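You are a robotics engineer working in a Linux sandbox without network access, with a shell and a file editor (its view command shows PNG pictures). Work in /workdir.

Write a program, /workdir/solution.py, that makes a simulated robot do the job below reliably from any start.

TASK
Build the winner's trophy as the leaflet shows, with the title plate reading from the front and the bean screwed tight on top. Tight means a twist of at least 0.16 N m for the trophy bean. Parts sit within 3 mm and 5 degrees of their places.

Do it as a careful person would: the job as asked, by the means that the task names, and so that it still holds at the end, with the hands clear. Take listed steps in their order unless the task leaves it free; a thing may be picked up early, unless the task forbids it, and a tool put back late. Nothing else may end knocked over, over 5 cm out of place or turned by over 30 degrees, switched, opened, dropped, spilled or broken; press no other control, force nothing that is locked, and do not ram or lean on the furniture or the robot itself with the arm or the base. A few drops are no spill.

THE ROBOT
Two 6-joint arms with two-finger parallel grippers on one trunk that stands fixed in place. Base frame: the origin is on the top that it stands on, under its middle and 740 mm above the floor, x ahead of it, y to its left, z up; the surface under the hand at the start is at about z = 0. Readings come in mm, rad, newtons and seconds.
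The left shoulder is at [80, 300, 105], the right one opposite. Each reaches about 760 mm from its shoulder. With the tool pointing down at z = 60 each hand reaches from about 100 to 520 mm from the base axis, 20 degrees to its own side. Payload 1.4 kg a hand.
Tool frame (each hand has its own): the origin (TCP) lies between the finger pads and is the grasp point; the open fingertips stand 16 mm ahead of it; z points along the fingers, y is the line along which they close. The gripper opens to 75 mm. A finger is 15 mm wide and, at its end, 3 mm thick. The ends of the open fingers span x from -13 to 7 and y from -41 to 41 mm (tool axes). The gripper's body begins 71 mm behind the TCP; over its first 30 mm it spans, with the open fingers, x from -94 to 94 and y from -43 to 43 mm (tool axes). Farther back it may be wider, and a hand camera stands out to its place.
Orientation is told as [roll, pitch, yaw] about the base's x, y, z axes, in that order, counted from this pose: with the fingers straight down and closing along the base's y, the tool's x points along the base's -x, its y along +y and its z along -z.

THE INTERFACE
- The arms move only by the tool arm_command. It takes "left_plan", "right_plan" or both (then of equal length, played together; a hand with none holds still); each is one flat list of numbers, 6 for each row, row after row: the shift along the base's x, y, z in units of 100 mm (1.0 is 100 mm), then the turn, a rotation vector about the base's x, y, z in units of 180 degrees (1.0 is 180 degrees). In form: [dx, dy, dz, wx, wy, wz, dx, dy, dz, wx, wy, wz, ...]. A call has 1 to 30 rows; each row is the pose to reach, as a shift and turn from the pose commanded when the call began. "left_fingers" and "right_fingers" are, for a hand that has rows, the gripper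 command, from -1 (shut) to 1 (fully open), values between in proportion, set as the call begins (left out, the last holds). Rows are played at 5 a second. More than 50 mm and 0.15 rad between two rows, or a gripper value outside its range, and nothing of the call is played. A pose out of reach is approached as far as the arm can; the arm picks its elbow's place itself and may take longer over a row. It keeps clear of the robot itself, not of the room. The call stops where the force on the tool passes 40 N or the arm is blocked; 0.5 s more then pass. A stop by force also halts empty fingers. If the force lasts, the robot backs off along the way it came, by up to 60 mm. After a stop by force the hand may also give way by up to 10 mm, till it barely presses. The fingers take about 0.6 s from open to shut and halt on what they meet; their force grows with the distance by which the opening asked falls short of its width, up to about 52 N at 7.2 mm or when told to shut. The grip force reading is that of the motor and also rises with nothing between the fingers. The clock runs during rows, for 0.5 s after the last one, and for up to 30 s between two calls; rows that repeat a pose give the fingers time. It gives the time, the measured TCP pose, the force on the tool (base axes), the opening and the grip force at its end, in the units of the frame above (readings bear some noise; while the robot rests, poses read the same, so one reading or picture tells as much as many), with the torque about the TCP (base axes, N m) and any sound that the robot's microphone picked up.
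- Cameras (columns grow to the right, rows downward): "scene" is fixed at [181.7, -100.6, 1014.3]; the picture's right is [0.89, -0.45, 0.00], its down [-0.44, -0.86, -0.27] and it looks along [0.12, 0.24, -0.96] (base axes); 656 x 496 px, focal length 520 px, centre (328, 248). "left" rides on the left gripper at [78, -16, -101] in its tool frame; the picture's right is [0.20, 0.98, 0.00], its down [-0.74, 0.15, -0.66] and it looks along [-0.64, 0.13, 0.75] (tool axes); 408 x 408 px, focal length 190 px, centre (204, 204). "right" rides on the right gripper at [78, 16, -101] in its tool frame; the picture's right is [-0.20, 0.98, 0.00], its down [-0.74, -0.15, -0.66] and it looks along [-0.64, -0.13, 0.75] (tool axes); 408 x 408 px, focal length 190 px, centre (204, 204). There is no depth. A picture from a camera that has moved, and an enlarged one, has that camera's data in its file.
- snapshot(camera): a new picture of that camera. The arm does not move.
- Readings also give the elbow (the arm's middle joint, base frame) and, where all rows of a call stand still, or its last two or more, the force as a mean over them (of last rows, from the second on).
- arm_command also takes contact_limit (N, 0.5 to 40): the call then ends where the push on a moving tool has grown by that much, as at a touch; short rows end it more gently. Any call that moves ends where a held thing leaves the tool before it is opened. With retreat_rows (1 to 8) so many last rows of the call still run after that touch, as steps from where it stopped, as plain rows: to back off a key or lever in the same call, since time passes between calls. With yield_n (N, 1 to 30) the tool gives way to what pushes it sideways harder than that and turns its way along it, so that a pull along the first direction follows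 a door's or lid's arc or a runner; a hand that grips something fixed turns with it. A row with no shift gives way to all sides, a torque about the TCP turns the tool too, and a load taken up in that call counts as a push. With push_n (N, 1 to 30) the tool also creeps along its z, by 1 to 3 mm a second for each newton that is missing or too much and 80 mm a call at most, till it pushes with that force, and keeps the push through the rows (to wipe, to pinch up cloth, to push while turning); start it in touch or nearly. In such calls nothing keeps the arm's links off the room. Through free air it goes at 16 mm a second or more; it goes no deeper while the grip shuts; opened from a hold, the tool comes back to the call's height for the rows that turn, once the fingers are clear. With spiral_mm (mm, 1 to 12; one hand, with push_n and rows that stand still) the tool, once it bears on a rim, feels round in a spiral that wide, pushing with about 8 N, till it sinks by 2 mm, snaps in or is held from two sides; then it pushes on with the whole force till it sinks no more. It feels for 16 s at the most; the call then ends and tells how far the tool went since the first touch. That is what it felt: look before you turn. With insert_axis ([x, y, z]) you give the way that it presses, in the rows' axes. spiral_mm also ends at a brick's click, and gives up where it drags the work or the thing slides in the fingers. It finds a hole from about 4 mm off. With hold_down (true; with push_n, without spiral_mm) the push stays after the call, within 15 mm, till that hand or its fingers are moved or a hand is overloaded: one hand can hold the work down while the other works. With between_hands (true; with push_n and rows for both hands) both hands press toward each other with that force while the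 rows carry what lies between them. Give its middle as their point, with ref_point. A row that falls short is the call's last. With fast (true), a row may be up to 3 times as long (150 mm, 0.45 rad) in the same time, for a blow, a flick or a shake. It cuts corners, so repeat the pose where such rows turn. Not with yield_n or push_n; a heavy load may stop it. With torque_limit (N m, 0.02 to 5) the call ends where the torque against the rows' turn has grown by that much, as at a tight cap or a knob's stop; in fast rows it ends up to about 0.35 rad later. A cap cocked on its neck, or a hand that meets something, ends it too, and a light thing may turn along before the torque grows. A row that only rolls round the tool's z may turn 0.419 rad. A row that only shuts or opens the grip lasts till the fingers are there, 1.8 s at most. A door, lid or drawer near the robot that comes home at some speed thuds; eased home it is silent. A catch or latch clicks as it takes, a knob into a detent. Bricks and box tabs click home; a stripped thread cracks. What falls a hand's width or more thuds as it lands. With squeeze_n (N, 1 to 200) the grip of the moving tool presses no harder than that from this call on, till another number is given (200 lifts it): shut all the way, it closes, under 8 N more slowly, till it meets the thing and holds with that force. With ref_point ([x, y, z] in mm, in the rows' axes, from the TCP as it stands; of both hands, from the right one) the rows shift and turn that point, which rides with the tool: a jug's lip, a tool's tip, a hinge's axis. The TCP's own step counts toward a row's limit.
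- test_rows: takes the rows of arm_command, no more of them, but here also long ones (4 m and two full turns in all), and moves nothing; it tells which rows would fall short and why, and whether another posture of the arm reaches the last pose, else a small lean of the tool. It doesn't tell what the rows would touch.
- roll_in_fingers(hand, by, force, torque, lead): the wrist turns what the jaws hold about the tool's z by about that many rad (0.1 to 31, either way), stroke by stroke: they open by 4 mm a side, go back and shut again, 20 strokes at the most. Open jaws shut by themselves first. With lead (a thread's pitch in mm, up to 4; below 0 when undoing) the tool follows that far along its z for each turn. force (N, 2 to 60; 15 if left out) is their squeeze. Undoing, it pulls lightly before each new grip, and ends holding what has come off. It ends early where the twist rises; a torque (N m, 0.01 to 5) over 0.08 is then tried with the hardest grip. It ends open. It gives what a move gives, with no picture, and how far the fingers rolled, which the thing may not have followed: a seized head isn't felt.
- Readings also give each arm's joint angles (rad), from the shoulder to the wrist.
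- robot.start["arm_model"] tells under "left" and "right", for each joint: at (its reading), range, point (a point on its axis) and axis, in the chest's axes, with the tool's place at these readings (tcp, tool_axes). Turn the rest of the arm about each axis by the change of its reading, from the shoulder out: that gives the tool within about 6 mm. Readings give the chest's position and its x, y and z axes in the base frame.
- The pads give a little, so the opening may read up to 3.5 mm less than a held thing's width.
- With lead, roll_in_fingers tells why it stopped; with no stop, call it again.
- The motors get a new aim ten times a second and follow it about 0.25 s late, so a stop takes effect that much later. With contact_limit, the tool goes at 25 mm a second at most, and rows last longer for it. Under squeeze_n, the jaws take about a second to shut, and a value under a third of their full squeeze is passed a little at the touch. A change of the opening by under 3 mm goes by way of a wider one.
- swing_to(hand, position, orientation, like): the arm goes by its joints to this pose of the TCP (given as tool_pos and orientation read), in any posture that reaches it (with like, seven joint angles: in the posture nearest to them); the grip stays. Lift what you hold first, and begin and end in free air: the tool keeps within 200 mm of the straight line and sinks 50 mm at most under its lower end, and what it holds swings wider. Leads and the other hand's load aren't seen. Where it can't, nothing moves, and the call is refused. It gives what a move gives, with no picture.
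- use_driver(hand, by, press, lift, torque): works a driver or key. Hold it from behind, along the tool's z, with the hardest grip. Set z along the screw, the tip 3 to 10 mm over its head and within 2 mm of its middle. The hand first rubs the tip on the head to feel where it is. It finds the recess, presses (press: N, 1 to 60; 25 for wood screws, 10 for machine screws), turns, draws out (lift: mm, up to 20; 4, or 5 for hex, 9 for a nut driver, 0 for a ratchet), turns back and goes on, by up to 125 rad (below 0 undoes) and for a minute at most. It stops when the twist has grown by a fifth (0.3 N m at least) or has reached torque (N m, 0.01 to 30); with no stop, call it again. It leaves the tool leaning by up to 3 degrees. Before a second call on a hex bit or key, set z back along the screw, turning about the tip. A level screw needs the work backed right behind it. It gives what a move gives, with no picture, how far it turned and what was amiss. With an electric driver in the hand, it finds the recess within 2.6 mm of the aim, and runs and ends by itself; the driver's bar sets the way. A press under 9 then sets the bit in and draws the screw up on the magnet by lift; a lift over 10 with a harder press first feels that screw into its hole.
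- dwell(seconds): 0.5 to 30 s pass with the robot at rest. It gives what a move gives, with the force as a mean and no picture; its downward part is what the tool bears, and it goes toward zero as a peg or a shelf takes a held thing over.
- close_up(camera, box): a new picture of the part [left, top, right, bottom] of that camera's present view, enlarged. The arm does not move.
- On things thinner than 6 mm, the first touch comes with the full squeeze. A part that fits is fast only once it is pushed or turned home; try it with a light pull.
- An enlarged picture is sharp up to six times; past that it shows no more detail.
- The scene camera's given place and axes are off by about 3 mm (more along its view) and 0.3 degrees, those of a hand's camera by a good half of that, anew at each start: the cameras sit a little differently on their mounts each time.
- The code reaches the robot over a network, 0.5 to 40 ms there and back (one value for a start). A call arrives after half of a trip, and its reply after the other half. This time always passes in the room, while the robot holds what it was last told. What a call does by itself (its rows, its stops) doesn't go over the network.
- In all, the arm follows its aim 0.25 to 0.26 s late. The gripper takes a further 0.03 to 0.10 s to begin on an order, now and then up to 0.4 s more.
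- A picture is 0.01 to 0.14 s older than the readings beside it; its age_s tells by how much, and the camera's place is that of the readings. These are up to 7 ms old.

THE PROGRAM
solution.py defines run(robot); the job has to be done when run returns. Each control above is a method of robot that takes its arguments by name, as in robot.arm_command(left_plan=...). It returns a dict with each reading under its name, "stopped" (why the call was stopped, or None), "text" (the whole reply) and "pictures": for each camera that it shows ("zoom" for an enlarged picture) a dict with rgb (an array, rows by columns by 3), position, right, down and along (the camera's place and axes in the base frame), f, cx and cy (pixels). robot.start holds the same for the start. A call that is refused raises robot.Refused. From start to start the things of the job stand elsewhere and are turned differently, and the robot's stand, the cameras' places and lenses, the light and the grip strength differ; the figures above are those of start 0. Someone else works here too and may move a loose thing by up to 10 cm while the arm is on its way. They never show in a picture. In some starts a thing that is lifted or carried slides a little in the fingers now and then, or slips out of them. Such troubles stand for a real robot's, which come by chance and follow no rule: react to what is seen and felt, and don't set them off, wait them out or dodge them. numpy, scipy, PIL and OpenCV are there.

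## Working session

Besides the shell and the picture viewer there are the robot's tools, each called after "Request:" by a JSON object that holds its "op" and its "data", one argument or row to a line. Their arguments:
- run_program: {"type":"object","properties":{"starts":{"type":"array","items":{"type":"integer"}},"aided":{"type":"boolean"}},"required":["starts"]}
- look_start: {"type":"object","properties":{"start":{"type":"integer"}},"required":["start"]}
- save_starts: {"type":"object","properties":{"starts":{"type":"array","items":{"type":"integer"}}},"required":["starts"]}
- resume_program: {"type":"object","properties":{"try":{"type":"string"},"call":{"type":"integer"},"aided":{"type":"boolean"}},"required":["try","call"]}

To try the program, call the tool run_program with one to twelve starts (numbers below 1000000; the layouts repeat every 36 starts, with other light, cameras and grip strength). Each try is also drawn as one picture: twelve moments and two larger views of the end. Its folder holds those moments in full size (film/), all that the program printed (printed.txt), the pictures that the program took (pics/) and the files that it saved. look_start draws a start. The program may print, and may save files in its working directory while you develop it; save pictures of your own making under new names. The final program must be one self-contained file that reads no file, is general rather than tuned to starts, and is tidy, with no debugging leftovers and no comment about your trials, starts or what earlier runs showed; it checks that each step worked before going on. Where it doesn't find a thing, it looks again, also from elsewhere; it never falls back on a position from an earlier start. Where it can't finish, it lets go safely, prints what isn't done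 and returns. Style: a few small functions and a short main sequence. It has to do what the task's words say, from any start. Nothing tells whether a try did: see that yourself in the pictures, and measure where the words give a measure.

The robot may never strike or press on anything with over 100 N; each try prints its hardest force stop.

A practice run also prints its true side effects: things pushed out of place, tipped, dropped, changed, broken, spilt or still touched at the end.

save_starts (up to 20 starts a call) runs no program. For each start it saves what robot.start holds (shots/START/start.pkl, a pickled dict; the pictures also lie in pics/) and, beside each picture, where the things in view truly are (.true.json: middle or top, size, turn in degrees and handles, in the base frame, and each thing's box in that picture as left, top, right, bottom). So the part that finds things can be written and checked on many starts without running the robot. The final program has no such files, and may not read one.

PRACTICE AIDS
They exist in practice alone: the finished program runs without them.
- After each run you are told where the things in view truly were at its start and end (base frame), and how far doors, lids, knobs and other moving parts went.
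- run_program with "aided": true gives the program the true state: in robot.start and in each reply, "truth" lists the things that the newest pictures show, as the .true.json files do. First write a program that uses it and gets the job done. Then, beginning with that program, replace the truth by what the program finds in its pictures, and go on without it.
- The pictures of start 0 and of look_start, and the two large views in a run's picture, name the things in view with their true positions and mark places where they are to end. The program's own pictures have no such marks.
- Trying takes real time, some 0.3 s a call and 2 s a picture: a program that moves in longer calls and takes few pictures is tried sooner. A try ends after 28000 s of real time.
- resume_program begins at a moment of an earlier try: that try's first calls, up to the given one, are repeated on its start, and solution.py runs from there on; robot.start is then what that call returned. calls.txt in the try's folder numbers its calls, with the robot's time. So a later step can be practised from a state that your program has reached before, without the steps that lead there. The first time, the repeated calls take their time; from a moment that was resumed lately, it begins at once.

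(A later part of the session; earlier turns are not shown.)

```bash
cd /workdir && ls dev tmp | head -120; cat dev/probe*.py | tail -60; tail -40 runs/033*/printed.txt | cut -c1-250
```

```text
dev:
at.py
base.py
begin.py
build.sh
c1.py
c2.py
cal0.pkl
cal0.py
cal1.py
cal2.py
cal3.py
cal4.py
col0.py
det.py
det2.py
det3.py
det4.py
dry.py
dryall.sh
e1.py
e10.py
e2.py
e3.py
e4.py
e5.py
e6.py
e7.py
e8.py
e9.py
extract.py
fake.py
fing0.py
fing1.py
fit0.py
fr0.py
fr1.py
fr2.py
full.py
hooks.py
layouts.py
lg.py
lib.py
m1.py
m2.py
m3.py
models.py
mont.py
mv.py
ov.py
pans.py
plan0.py
plinth0.py
plinth1.py
probe.py
probe_an.py
probe_fit.py
prof.py
replay.py
shapefit.py
shapes0.py
shots.py
state.py
state.sh
sub.py
tune.py
util.py
zooms.py

tmp:
a.png
a36.png
all.py
b.png
cands.pkl
d0.txt
d1.txt
d36.txt
d42.txt
dry1.txt
ed1.py
ex_012_start0.pkl
ex_012_start19.pkl
ex_012_start28.pkl
ex_014_start14.pkl
ex_014_start19.pkl
kin.py
leaf.png
lib_old.py
lib_run.py
mont0.png
mont1.png
mont2.png
mont3.png
o1
p0.txt
p1.txt
prof
rect.py
s0.png
s1.png
t.py
t1.py
t2.py
tune1.txt
tune2.txt
v.py
z3.png
z35.png
z9.png
C=[(6, 'foot', 9.716997895037899, 'left', -15, [[-0.7433, 0.6386, -0.1992, 31.9074], [0.6169, 0.7695, 0.1653, 136.0769], [0.2588, 0.0, -0.9659, 19.0665], [0.0, 0.0, 0.0, 1.0]]), (6, 'foot', 9.457009272285973, 'right', -30, [[-0.7762, 0.4435, -0.4481, 35.9776], [0.3841, 0.8963, 0.2217, 134.032], [0.5, 0.0, -0.866, 19.1564], [0.0, 0.0, 0.0, 1.0]]), (6, 'foot', 9.096413969917442, 'right', -30, [[-0.8492, 0.1964, -0.4903, 36.3514], [0.1701, 0.9805, 0.0982, 135.1285], [0.5, 0.0, -0.866, 19.1564], [0.0, 0.0, 0.0, 1.0]]), (6, 'foot', 8.57928807184852, 'left', -24, [[-0.9005, 0.1683, -0.4009, 34.5757], [0.1537, 0.9857, 0.0685, 135.5602], [0.4067, 0.0, -0.9135, 19.2639], [0.0, 0.0, 0.0, 1.0]]),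 (6, 'foot', 8.349606510572826, 'right', -24, [[-0.8958, 0.1964, -0.3988, 34.5621], [0.1794, 0.9805, 0.0799, 135.4869], [0.4067, 0.0, -0.9135, 19.2639], [0.0, 0.0, 0.0, 1.0]]), (6, 'foot', 8.021105496104838, 'left', -30, [[-0.7869, 0.4177, -0.4543, 36.0322], [0.3617, 0.9086, 0.2088, 134.1464], [0.5, 0.0, -0.866, 19.1564], [0.0, 0.0, 0.0, 1.0]]), (6, 'foot', 7.652684308677657, 'left', 28, [[0.8704, -0.1683, -0.4628, 35.7763], [-0.1486, -0.9857, 0.079, 135.3553], [-0.4695, 0.0, -0.8829, 19.2135], [0.0, 0.0, 0.0, 1.0]]), (6, 'foot', 7.22795523978326, 'left', -30, [[-0.8537, 0.1683, -0.4929, 36.3745], [0.1457, 0.9857, 0.0841, 135.2531], [0.5, 0.0, -0.866, 19.1564], [0.0, 0.0, 0.0, 1.0]]), (6, 'foot', 7.166053456399139, 'left', 15, [[-0.9618, -0.0926, 0.2577, 32.1199], [-0.0894, 0.9957, 0.024, 136.0111], [-0.2588, 0.0, -0.9659, 19.0665], [0.0, 0.0, 0.0, 1.0]]), (6, 'foot', 6.789546572068071, 'left', -24, [[-0.703, 0.6386, -0.313, 34.0107], [0.5834, 0.7695, 0.2597, 134.3313], [0.4067, 0.0, -0.9135, 19.2639], [0.0, 0.0, 0.0, 1.0]]), (6, 'foot', 6.696120873551369, 'left', -15, [[-0.9521, 0.1683, -0.2551, 31.8813], [0.1626, 0.9857, 0.0436, 136.0203], [0.2588, 0.0, -0.9659, 19.0665], [0.0, 0.0, 0.0, 1.0]]), (6, 'foot', 6.696119974070889, 'left', 15, [[0.9521, -0.1683, -0.2551, 31.8813], [-0.1626, -0.9857, 0.0436, 136.0203], [-0.2588, 0.0, -0.9659, 19.0665], [0.0, 0.0, 0.0, 1.0]]), (6, 'foot', 6.337602087154469, 'right', -15, [[-0.9471, 0.1964, -0.2538, 31.882], [0.1897, 0.9805, 0.0508, 136.0236], [0.2588, 0.0, -0.9659, 19.0665], [0.0, 0.0, 0.0, 1.0]]), (6, 'foot', 6.225451605976048, 'right', -24, [[-0.8188, 0.4435, -0.3646, 34.342], [0.4051, 0.8963, 0.1804, 134.8412], [0.4067, 0.0, -0.9135, 19.2639], [0.0, 0.0, 0.0, 1.0]]), (6, 'foot', 5.429866816868355, 'right', 35, [[0.4542, -0.8322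, -0.318, 35.2953], [-0.6817, -0.5545, 0.4773, 131.0541], [-0.5736, 0.0, -0.8192, 18.9215], [0.0, 0.0, 0.0, 1.0]]), (6, 'foot', 5.158561266228915, 'left', -30, [[-0.6664, 0.6386, -0.3848, 35.415], [0.5531, 0.7695, 0.3193, 133.1659], [0.5, 0.0, -0.866, 19.1564], [0.0, 0.0, 0.0, 1.0]]), (6, 'foot', 4.977412320893848, 'left', -24, [[-0.83, 0.4177, -0.3696, 34.3741], [0.3816, 0.9086, 0.1699, 134.9086], [0.4067, 0.0, -0.9135, 19.2639], [0.0, 0.0, 0.0, 1.0]]), (6, 'foot', 4.308169023474221, 'left', 0, [[-0.7695, 0.6386, 0.0, 35.4629], [0.6386, 0.7695, -0.0, 133.1262], [-0.0, 0.0, -1.0, 17.8], [0.0, 0.0, 0.0, 1.0]]), (6, 'foot', 4.084561886571812, 'left', 0, [[-0.9857, 0.1683, 0.0, 36.4358], [0.1683, 0.9857, -0.0, 135.2427], [-0.0, 0.0, -1.0, 17.8], [0.0, 0.0, 0.0, 1.0]]), (6, 'foot', 4.0845618357202245, 'left', 0, [[0.9857, -0.1683, -0.0, 27.5642], [-0.1683, -0.9857, 0.0, 136.7573], [-0.0, 0.0, -1.0, 17.8], [0.0, 0.0, 0.0, 1.0]]), (6, 'foot', 3.5587204388656257, 'right', 0, [[-0.9805, 0.1964, 0.0, 36.4124], [0.1964, 0.9805, -0.0, 135.1163], [-0.0, 0.0, -1.0, 17.8], [0.0, 0.0, 0.0, 1.0]]), (6, 'foot', 3.233879247880182, 'left', 0, [[0.9378, 0.3471, -0.0, 27.7798], [0.3471, -0.9378, -0.0, 134.438], [-0.0, 0.0, -1.0, 17.8], [0.0, 0.0, 0.0, 1.0]]), (6, 'foot', 2.852830472182731, 'left', -15, [[0.9521, -0.1683, 0.2551, 32.1187], [-0.1626, -0.9857, -0.0436, 135.9797], [0.2588, 0.0, -0.9659, 19.0665], [0.0, 0.0, 0.0, 1.0]]), (6, 'foot', 2.8528296447744452, 'left', 15, [[-0.9521, 0.1683, 0.2551, 32.1187], [0.1626, 0.9857, -0.0436, 135.9797], [-0.2588, 0.0, -0.9659, 19.0665], [0.0, 0.0, 0.0, 1.0]]), (6, 'foot', 2.632086828161384, 'right', 28, [[0.2827, -0.9474, -0.1503, 33.2266], [-0.8365, -0.3202, 0.4448, 132.3708], [-0.4695, 0.0, -0.8829, 19.2135], [0.0, 0.0, 0.0, 1.0]]), (6, 'foot',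 2.5828089336593987, 'left', -30, [[0.8537, -0.1683, 0.4929, 27.6255], [-0.1457, -0.9857, -0.0841, 136.7469], [0.5, 0.0, -0.866, 19.1564], [0.0, 0.0, 0.0, 1.0]]), (9, 'foot', 10.48036142132159, 'right', -30, [[-0.6124, -0.7071, -0.3536, 63.138], [-0.6124, 0.7071, -0.3536, -141.862], [0.5, 0.0, -0.866, 19.1564], [0.0, 0.0, 0.0, 1.0]]), (9, 'foot', 9.98070004536811, 'right', -24, [[-0.646, -0.7071, -0.2876, 61.8476], [-0.646, 0.7071, -0.2876, -143.1524], [0.4067, 0.0, -0.9135, 19.2639], [0.0, 0.0, 0.0, 1.0]]), (9, 'foot', 9.596609311046265, 'left', 35, [[0.4096, 0.866, -0.2868, 62.9716], [0.7094, -0.5, -0.4967, -139.8531], [-0.5736, 0.0, -0.8192, 18.9215], [0.0, 0.0, 0.0, 1.0]]), (9, 'foot', 9.313952599742095, 'left', 28, [[0.2285, 0.9659, -0.1215, 60.9915], [0.8529, -0.2588, -0.4535, -141.2996], [-0.4695, 0.0, -0.8829, 19.2135], [0.0, 0.0, 0.0, 1.0]]), (9, 'foot', 6.249006933828149, 'right', -15, [[-0.483, -0.866, -0.1294, 59.9398], [-0.8365, 0.5, -0.2241, -145.1042], [0.2588, 0.0, -0.9659, 19.0665], [0.0, 0.0, 0.0, 1.0]]), (9, 'foot', 6.0053147074115145, 'right', -15, [[-0.683, -0.7071, -0.183, 59.9149], [-0.683, 0.7071, -0.183, -145.0851], [0.2588, 0.0, -0.9659, 19.0665], [0.0, 0.0, 0.0, 1.0]]), (9, 'foot', 5.090850400554672, 'right', 0, [[-0.5, -0.866, 0.0, 62.25], [-0.866, 0.5, 0.0, -141.1029], [-0.0, 0.0, -1.0, 17.8], [0.0, 0.0, 0.0, 1.0]]), (9, 'foot', 4.612242575591708, 'left', 28, [[0.4415, 0.866, -0.2347, 61.9155], [0.7647, -0.5, -0.4066, -141.6823], [-0.4695, 0.0, -0.8829, 19.2135], [0.0, 0.0, 0.0, 1.0]]), (9, 'foot', 4.460908769511725, 'right', -24, [[-0.4568, -0.866, -0.2034, 61.3065], [-0.7912, 0.5, -0.3522, -142.7371], [0.4067, 0.0, -0.9135, 19.2639], [0.0, 0.0, 0.0, 1.0]]), (9, 'foot', 4.101057204996714, 'right', -30, [[-0.433, -0.866, -0.25, 62.2189], [-0.75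, 0.5, -0.433, -141.1567], [0.5, 0.0, -0.866, 19.1564], [0.0, 0.0, 0.0, 1.0]]), (9, 'foot', 3.9291760363614685, 'left', 35, [[0.212, 0.9659, -0.1485, 61.5382], [0.7912, -0.2588, -0.554, -139.2593], [-0.5736, 0.0, -0.8192, 18.9215], [0.0, 0.0, 0.0, 1.0]]), (9, 'foot', 3.811239413246483, 'left', -30, [[-0.75, -0.5, -0.433, 63.8433], [-0.433, 0.866, -0.25, -142.7811], [0.5, 0.0, -0.866, 19.1564], [0.0, 0.0, 0.0, 1.0]]), (9, 'foot', 3.811232724345075, 'right', -30, [[-0.75, -0.5, -0.433, 63.8433], [-0.433, 0.866, -0.25, -142.7811], [0.5, 0.0, -0.866, 19.1564], [0.0, 0.0, 0.0, 1.0]]), (9, 'foot', 0.16774984728522213, 'left', -24, [[-0.7912, -0.5, -0.3522, 62.2629], [-0.4568, 0.866, -0.2034, -143.6935], [0.4067, 0.0, -0.9135, 19.2639], [0.0, 0.0, 0.0, 1.0]]), (9, 'foot', 0.16774292390232404, 'right', -24, [[-0.7912, -0.5, -0.3522, 62.2629], [-0.4568, 0.866, -0.2034, -143.6935], [0.4067, 0.0, -0.9135, 19.2639], [0.0, 0.0, 0.0, 1.0]]), (9, 'foot', 0.1592258710297223, 'right', -15, [[-0.25, -0.9659, -0.067, 59.9688], [-0.933, 0.2588, -0.25, -145.1163], [0.2588, 0.0, -0.9659, 19.0665], [0.0, 0.0, 0.0, 1.0]]), (9, 'foot', 0.10504277106039339, 'left', 35, [[0.5792, 0.7071, -0.4056, 64.2024], [0.5792, -0.7071, -0.4056, -140.7976], [-0.5736, 0.0, -0.8192, 18.9215], [0.0, 0.0, 0.0, 1.0]]), (9, 'foot', -0.6522178428749044, 'left', 35, [[0.7912, 0.2588, -0.554, 65.7407], [0.212, -0.9659, -0.1485, -143.4618], [-0.5736, 0.0, -0.8192, 18.9215], [0.0, 0.0, 0.0, 1.0]]), (9, 'foot', -0.7179773501246647, 'left', -30, [[-0.8365, -0.2588, -0.483, 64.2866], [-0.2241, 0.9659, -0.1294, -143.8514], [0.5, 0.0, -0.866, 19.1564], [0.0, 0.0, 0.0, 1.0]]), (9, 'foot', -0.7179798710341334, 'right', -30, [[-0.8365, -0.2588, -0.483, 64.2866], [-0.2241, 0.9659, -0.1294, -143.8514], [0.5, 0.0, -0.866, 19.1564],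 [0.0, 0.0, 0.0, 1.0]]), (9, 'foot', -0.9619438801428828, 'right', 0, [[-0.7071, -0.7071, 0.0, 63.182], [-0.7071, 0.7071, 0.0, -141.818], [-0.0, 0.0, -1.0, 17.8], [0.0, 0.0, 0.0, 1.0]]), (9, 'foot', -1.7158855800755575, 'right', -15, [[-0.0, -1.0, -0.0, 60.0], [-0.9659, 0.0, -0.2588, -145.1204], [0.2588, 0.0, -0.9659, 19.0665], [0.0, 0.0, 0.0, 1.0]]), (9, 'foot', -2.0125831990377634, 'left', 0, [[-1.0, 0.0, 0.0, 64.5], [0.0, 1.0, -0.0, -145.0], [-0.0, 0.0, -1.0, 17.8], [0.0, 0.0, 0.0, 1.0]]), (9, 'foot', -2.0125851121745466, 'right', 0, [[1.0, -0.0, -0.0, 55.5], [-0.0, -1.0, 0.0, -145.0], [-0.0, 0.0, -1.0, 17.8], [0.0, 0.0, 0.0, 1.0]]), (9, 'foot', -2.012585116202944, 'right', 0, [[-1.0, -0.0, 0.0, 64.5], [0.0, 1.0, 0.0, -145.0], [-0.0, 0.0, -1.0, 17.8], [0.0, 0.0, 0.0, 1.0]]), (9, 'foot', -2.799625417397934, 'right', 0, [[-0.2588, -0.9659, 0.0, 61.1647], [-0.9659, 0.2588, 0.0, -140.6533], [-0.0, 0.0, -1.0, 17.8], [0.0, 0.0, 0.0, 1.0]]), (14, 'lid', -1.3820484684983487, 'right', -24, [[0.0338, 0.9993, 0.0151, 137.9033], [0.9129, -0.037, 0.4065, -386.6112], [0.4067, 0.0, -0.9135, 26.4639], [0.0, 0.0, 0.0, 1.0]]), (14, 'lid', -1.5501434705346533, 'right', -30, [[0.0321, 0.9993, 0.0185, 137.8357], [0.8654, -0.037, 0.4997, -388.4348], [0.5, 0.0, -0.866, 26.3564], [0.0, 0.0, 0.0, 1.0]]), (14, 'lid', -2.1852924545945243, 'right', -30, [[-0.7655, -0.4676, -0.442, 141.9228], [-0.405, 0.8839, -0.2338, -381.9249], [0.5, 0.0, -0.866, 26.3564], [0.0, 0.0, 0.0, 1.0]]), (14, 'lid', -3.055908529580705, 'right', -15, [[0.0358, 0.9993, 0.0096, 138.0045], [0.9653, -0.037, 0.2586, -383.8797], [0.2588, 0.0, -0.9659, 26.2665], [0.0, 0.0, 0.0, 1.0]]), (14, 'lid', -3.7873934812109624, 'right', -24, [[-0.8075, -0.4676, -0.3595, 140.3097], [-0.4272, 0.8839, -0.1902, -382.7782], [0.4067, 0.0, -0.9135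, 26.4639], [0.0, 0.0, 0.0, 1.0]]), (14, 'lid', -4.961674387452163, 'right', -24, [[-0.4272, 0.8839, -0.1902, 139.2218], [0.8075, 0.4676, 0.3595, -386.3097], [0.4067, 0.0, -0.9135, 26.4639], [0.0, 0.0, 0.0, 1.0]]), (14, 'lid', -5.019321758660354, 'right', -24, [[-0.6216, 0.7328, -0.2768, 139.778], [0.6694, 0.6805, 0.2981, -385.9148], [0.4067, 0.0, -0.9135, 26.4639], [0.0, 0.0, 0.0, 1.0]]), (14, 'lid', -5.8239220749905485, 'right', -24, [[-0.2036, 0.9748, -0.0907, 138.5824], [0.8906, 0.2229, 0.3965, -386.5472], [0.4067, 0.0, -0.9135, 26.4639], [0.0, 0.0, 0.0, 1.0]]), (14, 'lid', -7.817728672684356, 'right', -15, [[0.2844, 0.9557, 0.0762, 138.0354], [0.9231, -0.2944, 0.2473, -383.885], [0.2588, 0.0, -0.9659, 26.2665], [0.0, 0.0, 0.0, 1.0]]), (14, 'lid', -8.829894965717127, 'right', -24, [[0.2689, 0.9557, 0.1197, 137.2308], [0.8731, -0.2944, 0.3887, -386.4972], [0.4067, 0.0, -0.9135, 26.4639], [0.0, 0.0, 0.0, 1.0]]), (14, 'lid', -9.32187674672815, 'right', -30, [[0.255, 0.9557, 0.1472, 136.6935], [0.8276, -0.2944, 0.4778, -388.2412], [0.5, 0.0, -0.866, 26.3564], [0.0, 0.0, 0.0, 1.0]]), (14, 'lid', -9.464682185118448, 'right', -24, [[-0.7737, 0.5317, -0.3445, 140.213], [0.4857, 0.8469, 0.2163, -385.3893], [0.4067, 0.0, -0.9135, 26.4639], [0.0, 0.0, 0.0, 1.0]]), (14, 'lid', -9.582184352490948, 'right', -24, [[-0.8906, -0.2229, -0.3965, 140.5472], [-0.2036, 0.9748, -0.0907, -383.4176], [0.4067, 0.0, -0.9135, 26.4639], [0.0, 0.0, 0.0, 1.0]]), (14, 'lid', -9.962429416257727, 'right', -15, [[-0.2153, 0.9748, -0.0577, 137.9732], [0.9416, 0.2229, 0.2523, -383.8827], [0.2588, 0.0, -0.9659, 26.2665], [0.0, 0.0, 0.0, 1.0]]), (14, 'lid', -10.324387980340326, 'right', -30, [[-0.6346, -0.6805, -0.3664, 141.252], [-0.5893, 0.7328, -0.3402, -380.9803], [0.5, 0.0, -0.866, 26.3564], [0.0, 0.0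, 0.0, 1.0]]), (14, 'lid', -10.501175590330476, 'right', -15, [[-0.8538, -0.4676, -0.2288, 137.8936], [-0.4517, 0.8839, -0.121, -384.0563], [0.2588, 0.0, -0.9659, 26.2665], [0.0, 0.0, 0.0, 1.0]]), (14, 'lid', -10.767145351479883, 'right', 0, [[-0.8839, -0.4676, 0.0, 141.9777], [-0.4676, 0.8839, 0.0, -381.8958], [-0.0, 0.0, -1.0, 25.0], [0.0, 0.0, 0.0, 1.0]]), (14, 'lid', -11.070563578584654, 'right', -15, [[-0.9416, -0.2229, -0.2523, 137.8827], [-0.2153, 0.9748, -0.0577, -384.0268], [0.2588, 0.0, -0.9659, 26.2665], [0.0, 0.0, 0.0, 1.0]]), (14, 'lid', -11.57045020730681, 'right', -15, [[0.5136, 0.8469, 0.1376, 138.064], [0.8181, -0.5317, 0.2192, -383.8981], [0.2588, 0.0, -0.9659, 26.2665], [0.0, 0.0, 0.0, 1.0]]), (14, 'lid', -11.733069079117598, 'right', -30, [[-0.8654, 0.037, -0.4997, 142.4348], [0.0321, 0.9993, 0.0185, -384.1643], [0.5, 0.0, -0.866, 26.3564], [0.0, 0.0, 0.0, 1.0]]), (14, 'lid', -11.784995444534701, 'right', 15, [[0.7078, 0.6805, -0.1897, 137.9118], [0.6573, -0.7328, -0.1761, -384.0819], [-0.2588, 0.0, -0.9659, 26.2665], [0.0, 0.0, 0.0, 1.0]]), (14, 'lid', -11.784995444534822, 'right', 15, [[-0.7078, -0.6805, 0.1897, 138.0882], [-0.6573, 0.7328, 0.1761, -383.9181], [-0.2588, 0.0, -0.9659, 26.2665], [0.0, 0.0, 0.0, 1.0]]), (14, 'lid', -11.97588167037702, 'right', 0, [[0.5317, 0.8469, -0.0, 135.6073], [0.8469, -0.5317, -0.0, -387.8112], [-0.0, 0.0, -1.0, 25.0], [0.0, 0.0, 0.0, 1.0]]), (14, 'lid', -12.064570984508492, 'right', 0, [[-0.9748, -0.2229, 0.0, 142.3868], [-0.2229, 0.9748, 0.0, -382.997], [-0.0, 0.0, -1.0, 25.0], [0.0, 0.0, 0.0, 1.0]]), (14, 'lid', -12.064570984508507, 'right', 0, [[0.2944, 0.9557, -0.0, 136.6752], [0.9557, -0.2944, -0.0, -388.3006], [-0.0, 0.0, -1.0, 25.0], [0.0, 0.0, 0.0, 1.0]]), (14, 'lid', -12.15857241059571, 'right', 0, [[-0.7328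, -0.6805, 0.0, 141.2976], [-0.6805, 0.7328, 0.0, -380.938], [-0.0, 0.0, -1.0, 25.0], [0.0, 0.0, 0.0, 1.0]]), (17, 'lid', 3.8035195758506433, 'right', -30, [[-0.8085, 0.3585, -0.4668, 148.1428], [0.3105, 0.9335, 0.1793, -233.591], [0.5, 0.0, -0.866, 26.3564], [0.0, 0.0, 0.0, 1.0]]), (17, 'lid', 2.819188135031311, 'right', -24, [[-0.9085, 0.1047, -0.4045, 146.5986], [0.0956, 0.9945, 0.0426, -232.2735], [0.4067, 0.0, -0.9135, 26.4639], [0.0, 0.0, 0.0, 1.0]]), (17, 'lid', 2.365221354620587, 'left', -30, [[-0.6733, -0.6289, -0.3887, 147.4502], [-0.5447, 0.7774, -0.3145, -229.2088], [0.5, 0.0, -0.866, 26.3564], [0.0, 0.0, 0.0, 1.0]]), (17, 'lid', -0.3559737207758147, 'left', 35, [[0.4818, 0.8087, -0.3374, 147.4956], [0.6625, -0.5882, -0.4639, -227.1936], [-0.5736, 0.< truncated 7351 characters >10707088, 'right', -24, [[0.0034, 1.0, 0.0015, 173.9903], [0.9135, -0.0037, 0.4067, -333.613], [0.4067, 0.0, -0.9135, 19.2639], [0.0, 0.0, 0.0, 1.0]]), (22, 'foot', -8.818750910707287, 'right', -24, [[-0.4597, -0.8642, -0.2047, 175.3149], [-0.7895, 0.5032, -0.3515, -328.742], [0.4067, 0.0, -0.9135, 19.2639], [0.0, 0.0, 0.0, 1.0]]), (22, 'foot', -8.843625614166214, 'right', 0, [[-0.7097, -0.7045, 0.0, 177.1938], [-0.7045, 0.7097, 0.0, -327.8298], [-0.0, 0.0, -1.0, 17.8], [0.0, 0.0, 0.0, 1.0]]), (22, 'foot', -8.843625614166314, 'right', 0, [[-0.2552, 0.9669, 0.0, 175.1486], [0.9669, 0.2552, -0.0, -335.351], [-0.0, 0.0, -1.0, 17.8], [0.0, 0.0, 0.0, 1.0]]), (22, 'foot', -8.982139837191795, 'right', -30, [[-0.7516, -0.4968, -0.4339, 177.8515], [-0.4302, 0.8679, -0.2484, -328.7954], [0.5, 0.0, -0.866, 19.1564], [0.0, 0.0, 0.0, 1.0]]), (22, 'foot', -10.088089034017855, 'right', -15, [[-0.6855, -0.7045, -0.1837, 173.9146], [-0.6805, 0.7097, -0.1823, -331.0848], [0.2588, 0.0, -0.9659, 19.0665],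 [0.0, 0.0, 0.0, 1.0]]), (22, 'foot', -10.591273175141524, 'right', 0, [[0.0037, 1.0, -0.0, 173.9833], [1.0, -0.0037, -0.0, -335.5], [-0.0, 0.0, -1.0, 17.8], [0.0, 0.0, 0.0, 1.0]]), (22, 'lid', 4.365346989329566, 'right', -24, [[-0.2296, -0.9679, -0.1022, 59.6569], [-0.8842, 0.2514, -0.3937, -167.4709], [0.4067, 0.0, -0.9135, 26.4639], [0.0, 0.0, 0.0, 1.0]]), (22, 'lid', 1.8862375596278298, 'left', 35, [[0.2137, 0.9654, -0.1496, 60.5504], [0.7908, -0.2609, -0.5537, -164.2626], [-0.5736, 0.0, -0.8192, 26.1215], [0.0, 0.0, 0.0, 1.0]]), (22, 'lid', -0.7895286887622603, 'right', -24, [[-0.4507, -0.8698, -0.2007, 60.289], [-0.7946, 0.4933, -0.3538, -167.7271], [0.4067, 0.0, -0.9135, 26.4639], [0.0, 0.0, 0.0, 1.0]]), (22, 'lid', -2.4234208536892226, 'right', -15, [[-0.4765, -0.8698, -0.1277, 58.9406], [-0.8402, 0.4933, -0.2251, -170.1047], [0.2588, 0.0, -0.9659, 26.2665], [0.0, 0.0, 0.0, 1.0]]), (22, 'lid', -2.6829264475370422, 'right', -24, [[0.007, -1.0, 0.0031, 58.9799], [-0.9135, -0.0077, -0.4067, -167.3871], [0.4067, 0.0, -0.9135, 26.4639], [0.0, 0.0, 0.0, 1.0]]), (22, 'lid', -3.3747320411515034, 'left', 35, [[0.0017, 1.0, -0.0012, 59.0126], [0.8192, -0.0021, -0.5736, -164.0569], [-0.5736, 0.0, -0.8192, 26.1215], [0.0, 0.0, 0.0, 1.0]]), (22, 'lid', -4.172961613031305, 'right', -30, [[-0.6076, -0.7125, -0.3508, 62.1138], [-0.6171, 0.7016, -0.3563, -166.8379], [0.5, 0.0, -0.866, 26.3564], [0.0, 0.0, 0.0, 1.0]]), (22, 'lid', -4.245926592276049, 'left', 35, [[0.4111, 0.865, -0.2878, 61.9825], [0.7085, -0.5018, -0.4961, -164.8594], [-0.5736, 0.0, -0.8192, 26.1215], [0.0, 0.0, 0.0, 1.0]]), (22, 'lid', -4.676451581947731, 'right', -24, [[-0.641, -0.7125, -0.2854, 60.8334], [-0.6509, 0.7016, -0.2898, -168.1382], [0.4067, 0.0, -0.9135, 26.4639], [0.0, 0.0, 0.0, 1.0]]), (22, 'lid',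 -5.000000163009659, 'right', 0, [[-0.7016, -0.7125, 0.0, 62.1574], [-0.7125, 0.7016, 0.0, -166.7936], [-0.0, 0.0, -1.0, 25.0], [0.0, 0.0, 0.0, 1.0]]), (22, 'lid', -5.274154357270291, 'right', -15, [[-0.2428, -0.9679, -0.0651, 58.9697], [-0.9349, 0.2514, -0.2505, -170.1165], [0.2588, 0.0, -0.9659, 26.2665], [0.0, 0.0, 0.0, 1.0]]), (22, 'lid', -5.931976091135027, 'right', -15, [[0.0074, -1.0, 0.002, 59.0009], [-0.9659, -0.0077, -0.2588, -170.1204], [0.2588, 0.0, -0.9659, 26.2665], [0.0, 0.0, 0.0, 1.0]]), (22, 'lid', -5.933399659756523, 'right', -15, [[-0.6777, -0.7125, -0.1816, 58.9155], [-0.6882, 0.7016, -0.1844, -170.0858], [0.2588, 0.0, -0.9659, 26.2665], [0.0, 0.0, 0.0, 1.0]]), (22, 'lid', -7.04501679497173, 'right', 0, [[-0.8622, -0.5066, 0.0, 62.8797], [-0.5066, 0.8622, 0.0, -167.7201], [-0.0, 0.0, -1.0, 25.0], [0.0, 0.0, 0.0, 1.0]]), (22, 'lid', -7.241702293943547, 'right', 0, [[0.8698, -0.4933, -0.0, 55.0857], [-0.4933, -0.8698, 0.0, -167.78], [-0.0, 0.0, -1.0, 25.0], [0.0, 0.0, 0.0, 1.0]]), (22, 'lid', -7.7856502455772585, 'right', 0, [[-0.4933, -0.8698, 0.0, 61.22], [-0.8698, 0.4933, 0.0, -166.0857], [-0.0, 0.0, -1.0, 25.0], [0.0, 0.0, 0.0, 1.0]]), (22, 'lid', -8.12439825953193, 'right', -15, [[0.8402, -0.4933, 0.2251, 59.1047], [-0.4765, -0.8698, -0.1277, -170.0594], [0.2588, 0.0, -0.9659, 26.2665], [0.0, 0.0, 0.0, 1.0]]), (22, 'lid', -8.273570056064585, 'right', -30, [[-0.7466, -0.5066, -0.4311, 62.8261], [-0.4388, 0.8622, -0.2533, -167.7516], [0.5, 0.0, -0.866, 26.3564], [0.0, 0.0, 0.0, 1.0]]), (22, 'lid', -8.320443950334617, 'left', -30, [[-0.837, -0.2568, -0.4832, 63.289], [-0.2224, 0.9665, -0.1284, -168.8605], [0.5, 0.0, -0.866, 26.3564], [0.0, 0.0, 0.0, 1.0]]), (22, 'lid', -8.66712686279367, 'right', -30, [[-0.8348, -0.2662, -0.482, 63.2776], [-0.2306, 0.9639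, -0.1331, -168.8185], [0.5, 0.0, -0.866, 26.3564], [0.0, 0.0, 0.0, 1.0]]), (22, 'lid', -8.725770739569555, 'left', 35, [[0.5805, 0.7056, -0.4064, 63.2114], [0.578, -0.7086, -0.4047, -165.8065], [-0.5736, 0.0, -0.8192, 26.1215], [0.0, 0.0, 0.0, 1.0]]), (22, 'lid', -8.730070497023291, 'left', -30, [[-0.7509, -0.4982, -0.4335, 62.848], [-0.4314, 0.8671, -0.2491, -167.7893], [0.5, 0.0, -0.866, 26.3564], [0.0, 0.0, 0.0, 1.0]]), (22, 'lid', -8.737175835126436, 'left', 28, [[0.4431, 0.865, -0.2356, 60.9225], [0.7637, -0.5018, -0.4061, -166.6864], [-0.4695, 0.0, -0.8829, 26.4135], [0.0, 0.0, 0.0, 1.0]]), (22, 'lid', -9.075333306680726, 'right', -15, [[-0.8328, -0.5066, -0.2231, 58.8962], [-0.4894, 0.8622, -0.1311, -170.061], [0.2588, 0.0, -0.9659, 26.2665], [0.0, 0.0, 0.0, 1.0]]), (22, 'lid', -9.486407510068432, 'right', 0, [[-0.9639, -0.2662, 0.0, 63.3376], [-0.2662, 0.9639, 0.0, -168.8019], [-0.0, 0.0, -1.0, 25.0], [0.0, 0.0, 0.0, 1.0]]), (22, 'lid', -9.56831083952602, 'right', 0, [[0.9679, -0.2514, -0.0, 54.6445], [-0.2514, -0.9679, 0.0, -168.8688], [-0.0, 0.0, -1.0, 25.0], [0.0, 0.0, 0.0, 1.0]]), (31, 'saucer', 4.464232399089461, 'right', -24, [[-0.7386, 0.5886, -0.3288, 170.1125], [0.5377, 0.8085, 0.2394, -284.5379], [0.4067, 0.0, -0.9135, 30.9639], [0.0, 0.0, 0.0, 1.0]]), (31, 'saucer', 0.0783405736166003, 'right', -24, [[-0.5742, 0.7777, -0.2557, 169.6425], [0.7105, 0.6286, 0.3163, -285.0322], [0.4067, 0.0, -0.9135, 30.9639], [0.0, 0.0, 0.0, 1.0]]), (31, 'saucer', -5.629916389867432, 'right', -24, [[-0.3708, 0.9139, -0.1651, 169.0605], [0.8349, 0.4059, 0.3717, -285.3881], [0.4067, 0.0, -0.9135, 30.9639], [0.0, 0.0, 0.0, 1.0]]), (31, 'saucer', -5.869739452180582, 'right', -24, [[-0.0964, -0.9944, -0.0429, 168.2756], [-0.9084, 0.1055, -0.4045, -280.4016], [0.4067, 0.0, -0.9135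, 30.9639], [0.0, 0.0, 0.0, 1.0]]), (31, 'saucer', -6.13646739864523, 'right', -15, [[-0.7809, 0.5886, -0.2092, 167.9027], [0.5685, 0.8085, 0.1523, -282.9292], [0.2588, 0.0, -0.9659, 30.7665], [0.0, 0.0, 0.0, 1.0]]), (31, 'saucer', -7.476102822092841, 'right', -30, [[-0.0913, -0.9944, -0.0527, 168.4681], [-0.8612, 0.1055, -0.4972, -278.5869], [0.5, 0.0, -0.866, 30.8564], [0.0, 0.0, 0.0, 1.0]]), (31, 'saucer', -7.47610282209304, 'right', -30, [[-0.3515, 0.9139, -0.2029, 169.8012], [0.7915, 0.4059, 0.457, -287.0559], [0.5, 0.0, -0.866, 30.8564], [0.0, 0.0, 0.0, 1.0]]), (31, 'saucer', -7.618312120709106, 'right', -15, [[-0.6072, 0.7777, -0.1627, 167.9243], [0.7512, 0.6286, 0.2013, -282.9064], [0.2588, 0.0, -0.9659, 30.7665], [0.0, 0.0, 0.0, 1.0]]), (31, 'saucer', -8.967135549657165, 'right', -24, [[-0.9084, 0.1055, -0.4045, 170.5984], [0.0964, 0.9944, 0.0429, -283.2756], [0.4067, 0.0, -0.9135, 30.9639], [0.0, 0.0, 0.0, 1.0]]), (31, 'saucer', -9.074833576880998, 'right', -24, [[-0.8526, 0.3593, -0.3796, 170.4385], [0.3282, 0.9332, 0.1461, -283.9387], [0.4067, 0.0, -0.9135, 30.9639], [0.0, 0.0, 0.0, 1.0]]), (31, 'saucer', -12.593355506407512, 'right', -15, [[-0.9014, 0.3593, -0.2415, 167.8877], [0.347, 0.9332, 0.093, -282.9568], [0.2588, 0.0, -0.9659, 30.7665], [0.0, 0.0, 0.0, 1.0]]), (31, 'saucer', -12.629948404094257, 'right', -15, [[-0.347, -0.9332, -0.093, 167.9568], [-0.9014, 0.3593, -0.2415, -283.1123], [0.2588, 0.0, -0.9659, 30.7665], [0.0, 0.0, 0.0, 1.0]]), (31, 'saucer', -13.37503152590098, 'right', -24, [[-0.8349, -0.4059, -0.3717, 170.3881], [-0.3708, 0.9139, -0.1651, -281.9395], [0.4067, 0.0, -0.9135, 30.9639], [0.0, 0.0, 0.0, 1.0]]), (31, 'saucer', -14.252709147709176, 'right', -24, [[-0.3282, -0.9332, -0.1461, 168.9387], [-0.8526, 0.3593, -0.3796, -280.5615], [0.4067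, 0.0, -0.9135, 30.9639], [0.0, 0.0, 0.0, 1.0]]), (31, 'saucer', -16.566746801886392, 'right', 0, [[-0.3593, -0.9332, 0.0, 169.6167], [-0.9332, 0.3593, 0.0, -278.8004], [-0.0, 0.0, -1.0, 29.5], [0.0, 0.0, 0.0, 1.0]]), (31, 'saucer', -16.566746801886428, 'right', 0, [[-0.6286, 0.7777, 0.0, 170.8286], [0.7777, 0.6286, -0.0, -286.4999], [-0.0, 0.0, -1.0, 29.5], [0.0, 0.0, 0.0, 1.0]]), (31, 'saucer', -16.92583893009376, 'right', 0, [[-0.4059, 0.9139, 0.0, 169.8264], [0.9139, 0.4059, -0.0, -287.1127], [-0.0, 0.0, -1.0, 29.5], [0.0, 0.0, 0.0, 1.0]]), (31, 'saucer', -16.92583893009386, 'right', 0, [[-0.1055, -0.9944, 0.0, 168.4746], [-0.9944, 0.1055, 0.0, -278.5251], [-0.0, 0.0, -1.0, 29.5], [0.0, 0.0, 0.0, 1.0]]), (31, 'saucer', -17.694560703174083, 'right', 15, [[-0.1019, -0.9944, 0.0273, 168.0127], [-0.9605, 0.1055, 0.2574, -282.8803], [-0.2588, 0.0, -0.9659, 30.7665], [0.0, 0.0, 0.0, 1.0]]), (31, 'saucer', -17.69456070317412, 'right', 15, [[-0.392, 0.9139, 0.105, 168.0489], [0.8828, 0.4059, -0.2365, -283.11], [-0.2588, 0.0, -0.9659, 30.7665], [0.0, 0.0, 0.0, 1.0]]), (31, 'saucer', -17.699074194856532, 'right', -15, [[-0.1019, -0.9944, -0.0273, 167.9873], [-0.9605, 0.1055, -0.2574, -283.1197], [0.2588, 0.0, -0.9659, 30.7665], [0.0, 0.0, 0.0, 1.0]]), (31, 'saucer', -17.699074194856575, 'right', -15, [[-0.392, 0.9139, -0.105, 167.9511], [0.8828, 0.4059, 0.2365, -282.89], [0.2588, 0.0, -0.9659, 30.7665], [0.0, 0.0, 0.0, 1.0]]), (31, 'saucer', -17.72393350670364, 'right', -30, [[-0.1347, 0.9878, -0.0777, 168.69], [0.8555, 0.1555, 0.4939, -287.3838], [0.5, 0.0, -0.866, 30.8564], [0.0, 0.0, 0.0, 1.0]]), (31, 'saucer', -17.72393350670368, 'right', -30, [[0.1347, -0.9878, 0.0777, 167.31], [-0.8555, -0.1555, -0.4939, -278.6162], [0.5, 0.0, -0.866, 30.8564], [0.0, 0.0, 0.0, 1.0]]), (31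, 'saucer', -17.824735156957566, 'right', -24, [[-0.7105, -0.6286, -0.3163, 170.0322], [-0.5742, 0.7777, -0.2557, -281.3575], [0.4067, 0.0, -0.9135, 30.9639], [0.0, 0.0, 0.0, 1.0]]), (31, 'saucer', -18.976482218023463, 'right', 0, [[0.1555, -0.9878, -0.0, 167.3003], [-0.9878, -0.1555, 0.0, -278.5547], [-0.0, 0.0, -1.0, 29.5], [0.0, 0.0, 0.0, 1.0]])]
def run(robot):
    import re
    rig=Rig(robot); w=rig.world
    for h in SIDE: rise(rig,h)
    for h in SIDE: rig.play(h,[rest_posture(h)])
    last=None; line=''
    for n,name,r,h,t,T in C:
        T=np.array(T)
        if (n,name)!=last:
            print(line); line='%d %s: '%(n,name); last=(n,name)
            for k in SIDE: rig.fingers(k,opening_for(name))
        o=rig.drives[h].command; a=w.joints[h]; b=joints_for(h,raised(T,70))
        tools=[chain(h,a+(b-a)*s)[6] for s in np.linspace(0,1,12)[1:]]+[T]
        rows=[np.r_[(x-o)[:3,3]/100,turn_of(x@inv(o))/pi] for x in tools]
        rep=robot.test_rows(**{h+'_plan':np.ravel(rows).tolist()}); txt=rep['text']
        m=re.search(r'short: row ([\d, ]+) \(row \d+: (the arm would|joint|.{8}).*?short by ([\d.]+)',txt)
        line+='%d%s%d:%s '%(r,h[0],t,'ok' if not m else '['+m.group(1).replace(' ','')+m.group(2)[0]+m.group(3)[:-2]+']')
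        if m: keys=(list(rep),txt)
    print(line); print(keys)
exec(open('/workdir/dev/lg.py').read().split('if __name__')[0])
import re,collections
out=pickle.load(open(glob.glob('/workdir/runs/032*/probe.pkl')[0],'rb'))
R=[]
for h,T,j,t in out:
    m=re.search(r'\(row (\d): ([^;]*); short by ([\d.]+)',t)
    if m and 'body' not in m.group(2): continue
    fr=chain(h,j); hb=hand_bodies(h,fr[6],75); lb=link_bodies(fr); I=np.eye(4); st=SOLIDS['stand']
    f=[clearance(hb,lb[:1],80),clearance(hb,lb[1:2],80),clearance(lb[3:],lb[:1],80),clearance(hb+lb[1:],[(s,I) for s in st[:2]],80),clearance(hb+lb[1:],[(s,I) for s in st[2:]],80),clearance(hb,[FLOOR],80)]
    R.append((bool(m),f,h,T,j,float(m.group(3)) if m else 0))
if __name__=='__main__':
  for b,f,h,T,j,s in sorted(R,key=lambda r:min(r[1][0]-7,r[1][1]-7,r[1][3],r[1][4])):
    mine=min(f[0]-7,f[1]-7,f[3],f[4])
    if b and mine>0 or not b and mine<0: print('BODY' if b else 'ok  ','%.0f'%mine,np.round(f),h,T[:3,3].round(),'hd %.0f ti %.0f'%(heading_of(T)*57.3,tilt_of(T)*57.3),j,s)
__name__='x'
exec(open('/workdir/dev/probe_an.py').read())
R=[r for r in R if min(r[1][0]-7,r[1][1]-7,r[1][3])>-3]
y=np.array([r[0] for r in R]); I=np.eye(4)
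for a in (0,8,14,20):
  for h in (2,20,30,40,50):
    B=[(block((26-a,97+a),(s*300-100-a,s*300+100+a),(-9,h)),I) for s in(1,-1)]
    d=np.array([min(clearance(hand_bodies(r[2],r[3],75),B,80),r[1][0]-7,r[1][1]-7,r[1][3]) for r in R])
    print(a,h,'false ok',(y&(d>3)).sum(),np.round(d[y&(d>3)]),'lost',((~y)&(d<=3)).sum(),'of',(~y).sum())
T=pose((39,138,30))@pointing(radians(-177),radians(36))
for a in (0,8,14,20): print(clearance(hand_bodies('left',T,75),[(block((26-a,97+a),(200-a,400+a),(-9,35)),I)],80))

6 foot: 9l-15:ok 9r-30:ok 9r-30:[12t9] 8l-24:[12t12] 8r-24:[12t10] 8l-30:ok 7l28:[9,12j34] 7l-30:[12t12] 7l15:[12t15] 6l-24:ok 6l-15:[12t12] 6l15:[9,12j35] 6r-15:[12t10] 6r-24:ok 5r35:ok 5l-30:ok 4l-24:ok 4l0:ok 4l0:[12t7] 4l0:[10,12t35] 3r0:[12t10] 
9 foot: 10r-30:ok 9r-24:ok 9l35:ok 9l28:ok 6r-15:ok 6r-15:ok 5r0:ok 4l28:ok 4r-24:ok 4r-30:ok 3l35:ok 3l-30:ok 3r-30:ok 0l-24:ok 0r-24:ok 0r-15:[12t4] 0l35:ok 0l35:[10,12j56] 0l-30:[12t50] 0r-30:[12t51] 0r0:ok -1r-15:[12t4] -2l0:[12t52] -2r0:[10,12t3
14 lid: -1r-24:ok -1r-30:ok -2r-30:ok -3r-15:ok -3r-24:ok -4r-24:ok -5r-24:ok -5r-24:ok -7r-15:[12t7] -8r-24:[12t7] -9r-30:[12t6] -9r-24:ok -9r-24:ok -9r-15:ok -10r-30:ok -10r-15:ok -10r0:[12t27] -11r-15:ok -11r-15:[12t25] -11r-30:ok -11r15:[12t33] -
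17 lid: 3r-30:ok 2r-24:ok 2l-30:ok 0l35:ok -1r-24:ok -4r-30:ok -5r-24:ok -8r-30:ok -8r-15:ok -8l35:ok -8l35:ok -10r-15:ok -10r-24:ok -10r-24:ok -10l35:[12t12] -10r-24:ok -12l35:[12t18] -12l-24:ok -12r0:[12t51] -12r0:[12t47] -13r-15:[12t4] -13r-15:ok 
22 foot: 8r-30:ok 6r-24:ok 5r-30:ok 5r-30:ok 5r-24:ok 4r-30:ok 3r-30:ok 1r-30:ok -1r-15:ok -2r-15:ok -2r-24:ok -2r-24:ok -2r-24:ok -3r-30:ok -6r-24:ok -6r-24:ok -7r-30:ok -7r-30:ok -8r-15:ok -8r-24:ok -8r-24:ok -8r0:[12t31] -8r0:ok -8r-30:ok -10r-15:
22 lid: 4r-24:ok 1l35:ok 0r-24:[12t45] -2r-15:[12t47] -2r-24:ok -3l35:ok -4r-30:[12t47] -4l35:[12t41] -4r-24:[12t48] -5r0:[12t50] -5r-15:ok -5r-15:ok -5r-15:[12t48] -7r0:[12t50] -7r0:[11,12j27] -7r0:ok -8r-15:[11,12j24] -8r-30:[12t50] -8l-30:[12t50] 
31 saucer: 4r-24:ok 0r-24:ok -5r-24:ok -5r-24:ok -6r-15:ok -7r-30:ok -7r-30:ok -7r-15:ok -8r-24:ok -9r-24:ok -12r-15:ok -12r-15:ok -13r-24:[12t6] -14r-24:ok -16r0:ok -16r0:ok -16r0:[12t49] -16r0:[12t42] -17r15:[12t60] -17r15:[12t62] -17r-15:[12t19] -
(['stopped', 'text', 'right hand would fall short', 'pictures'], "right hand would fall short: row 12 (row 12: the arm would meet the robot's body; short by 44.0 mm and 0.0 rad; no clear posture reaches the last pose from here; it does with the tool 
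```

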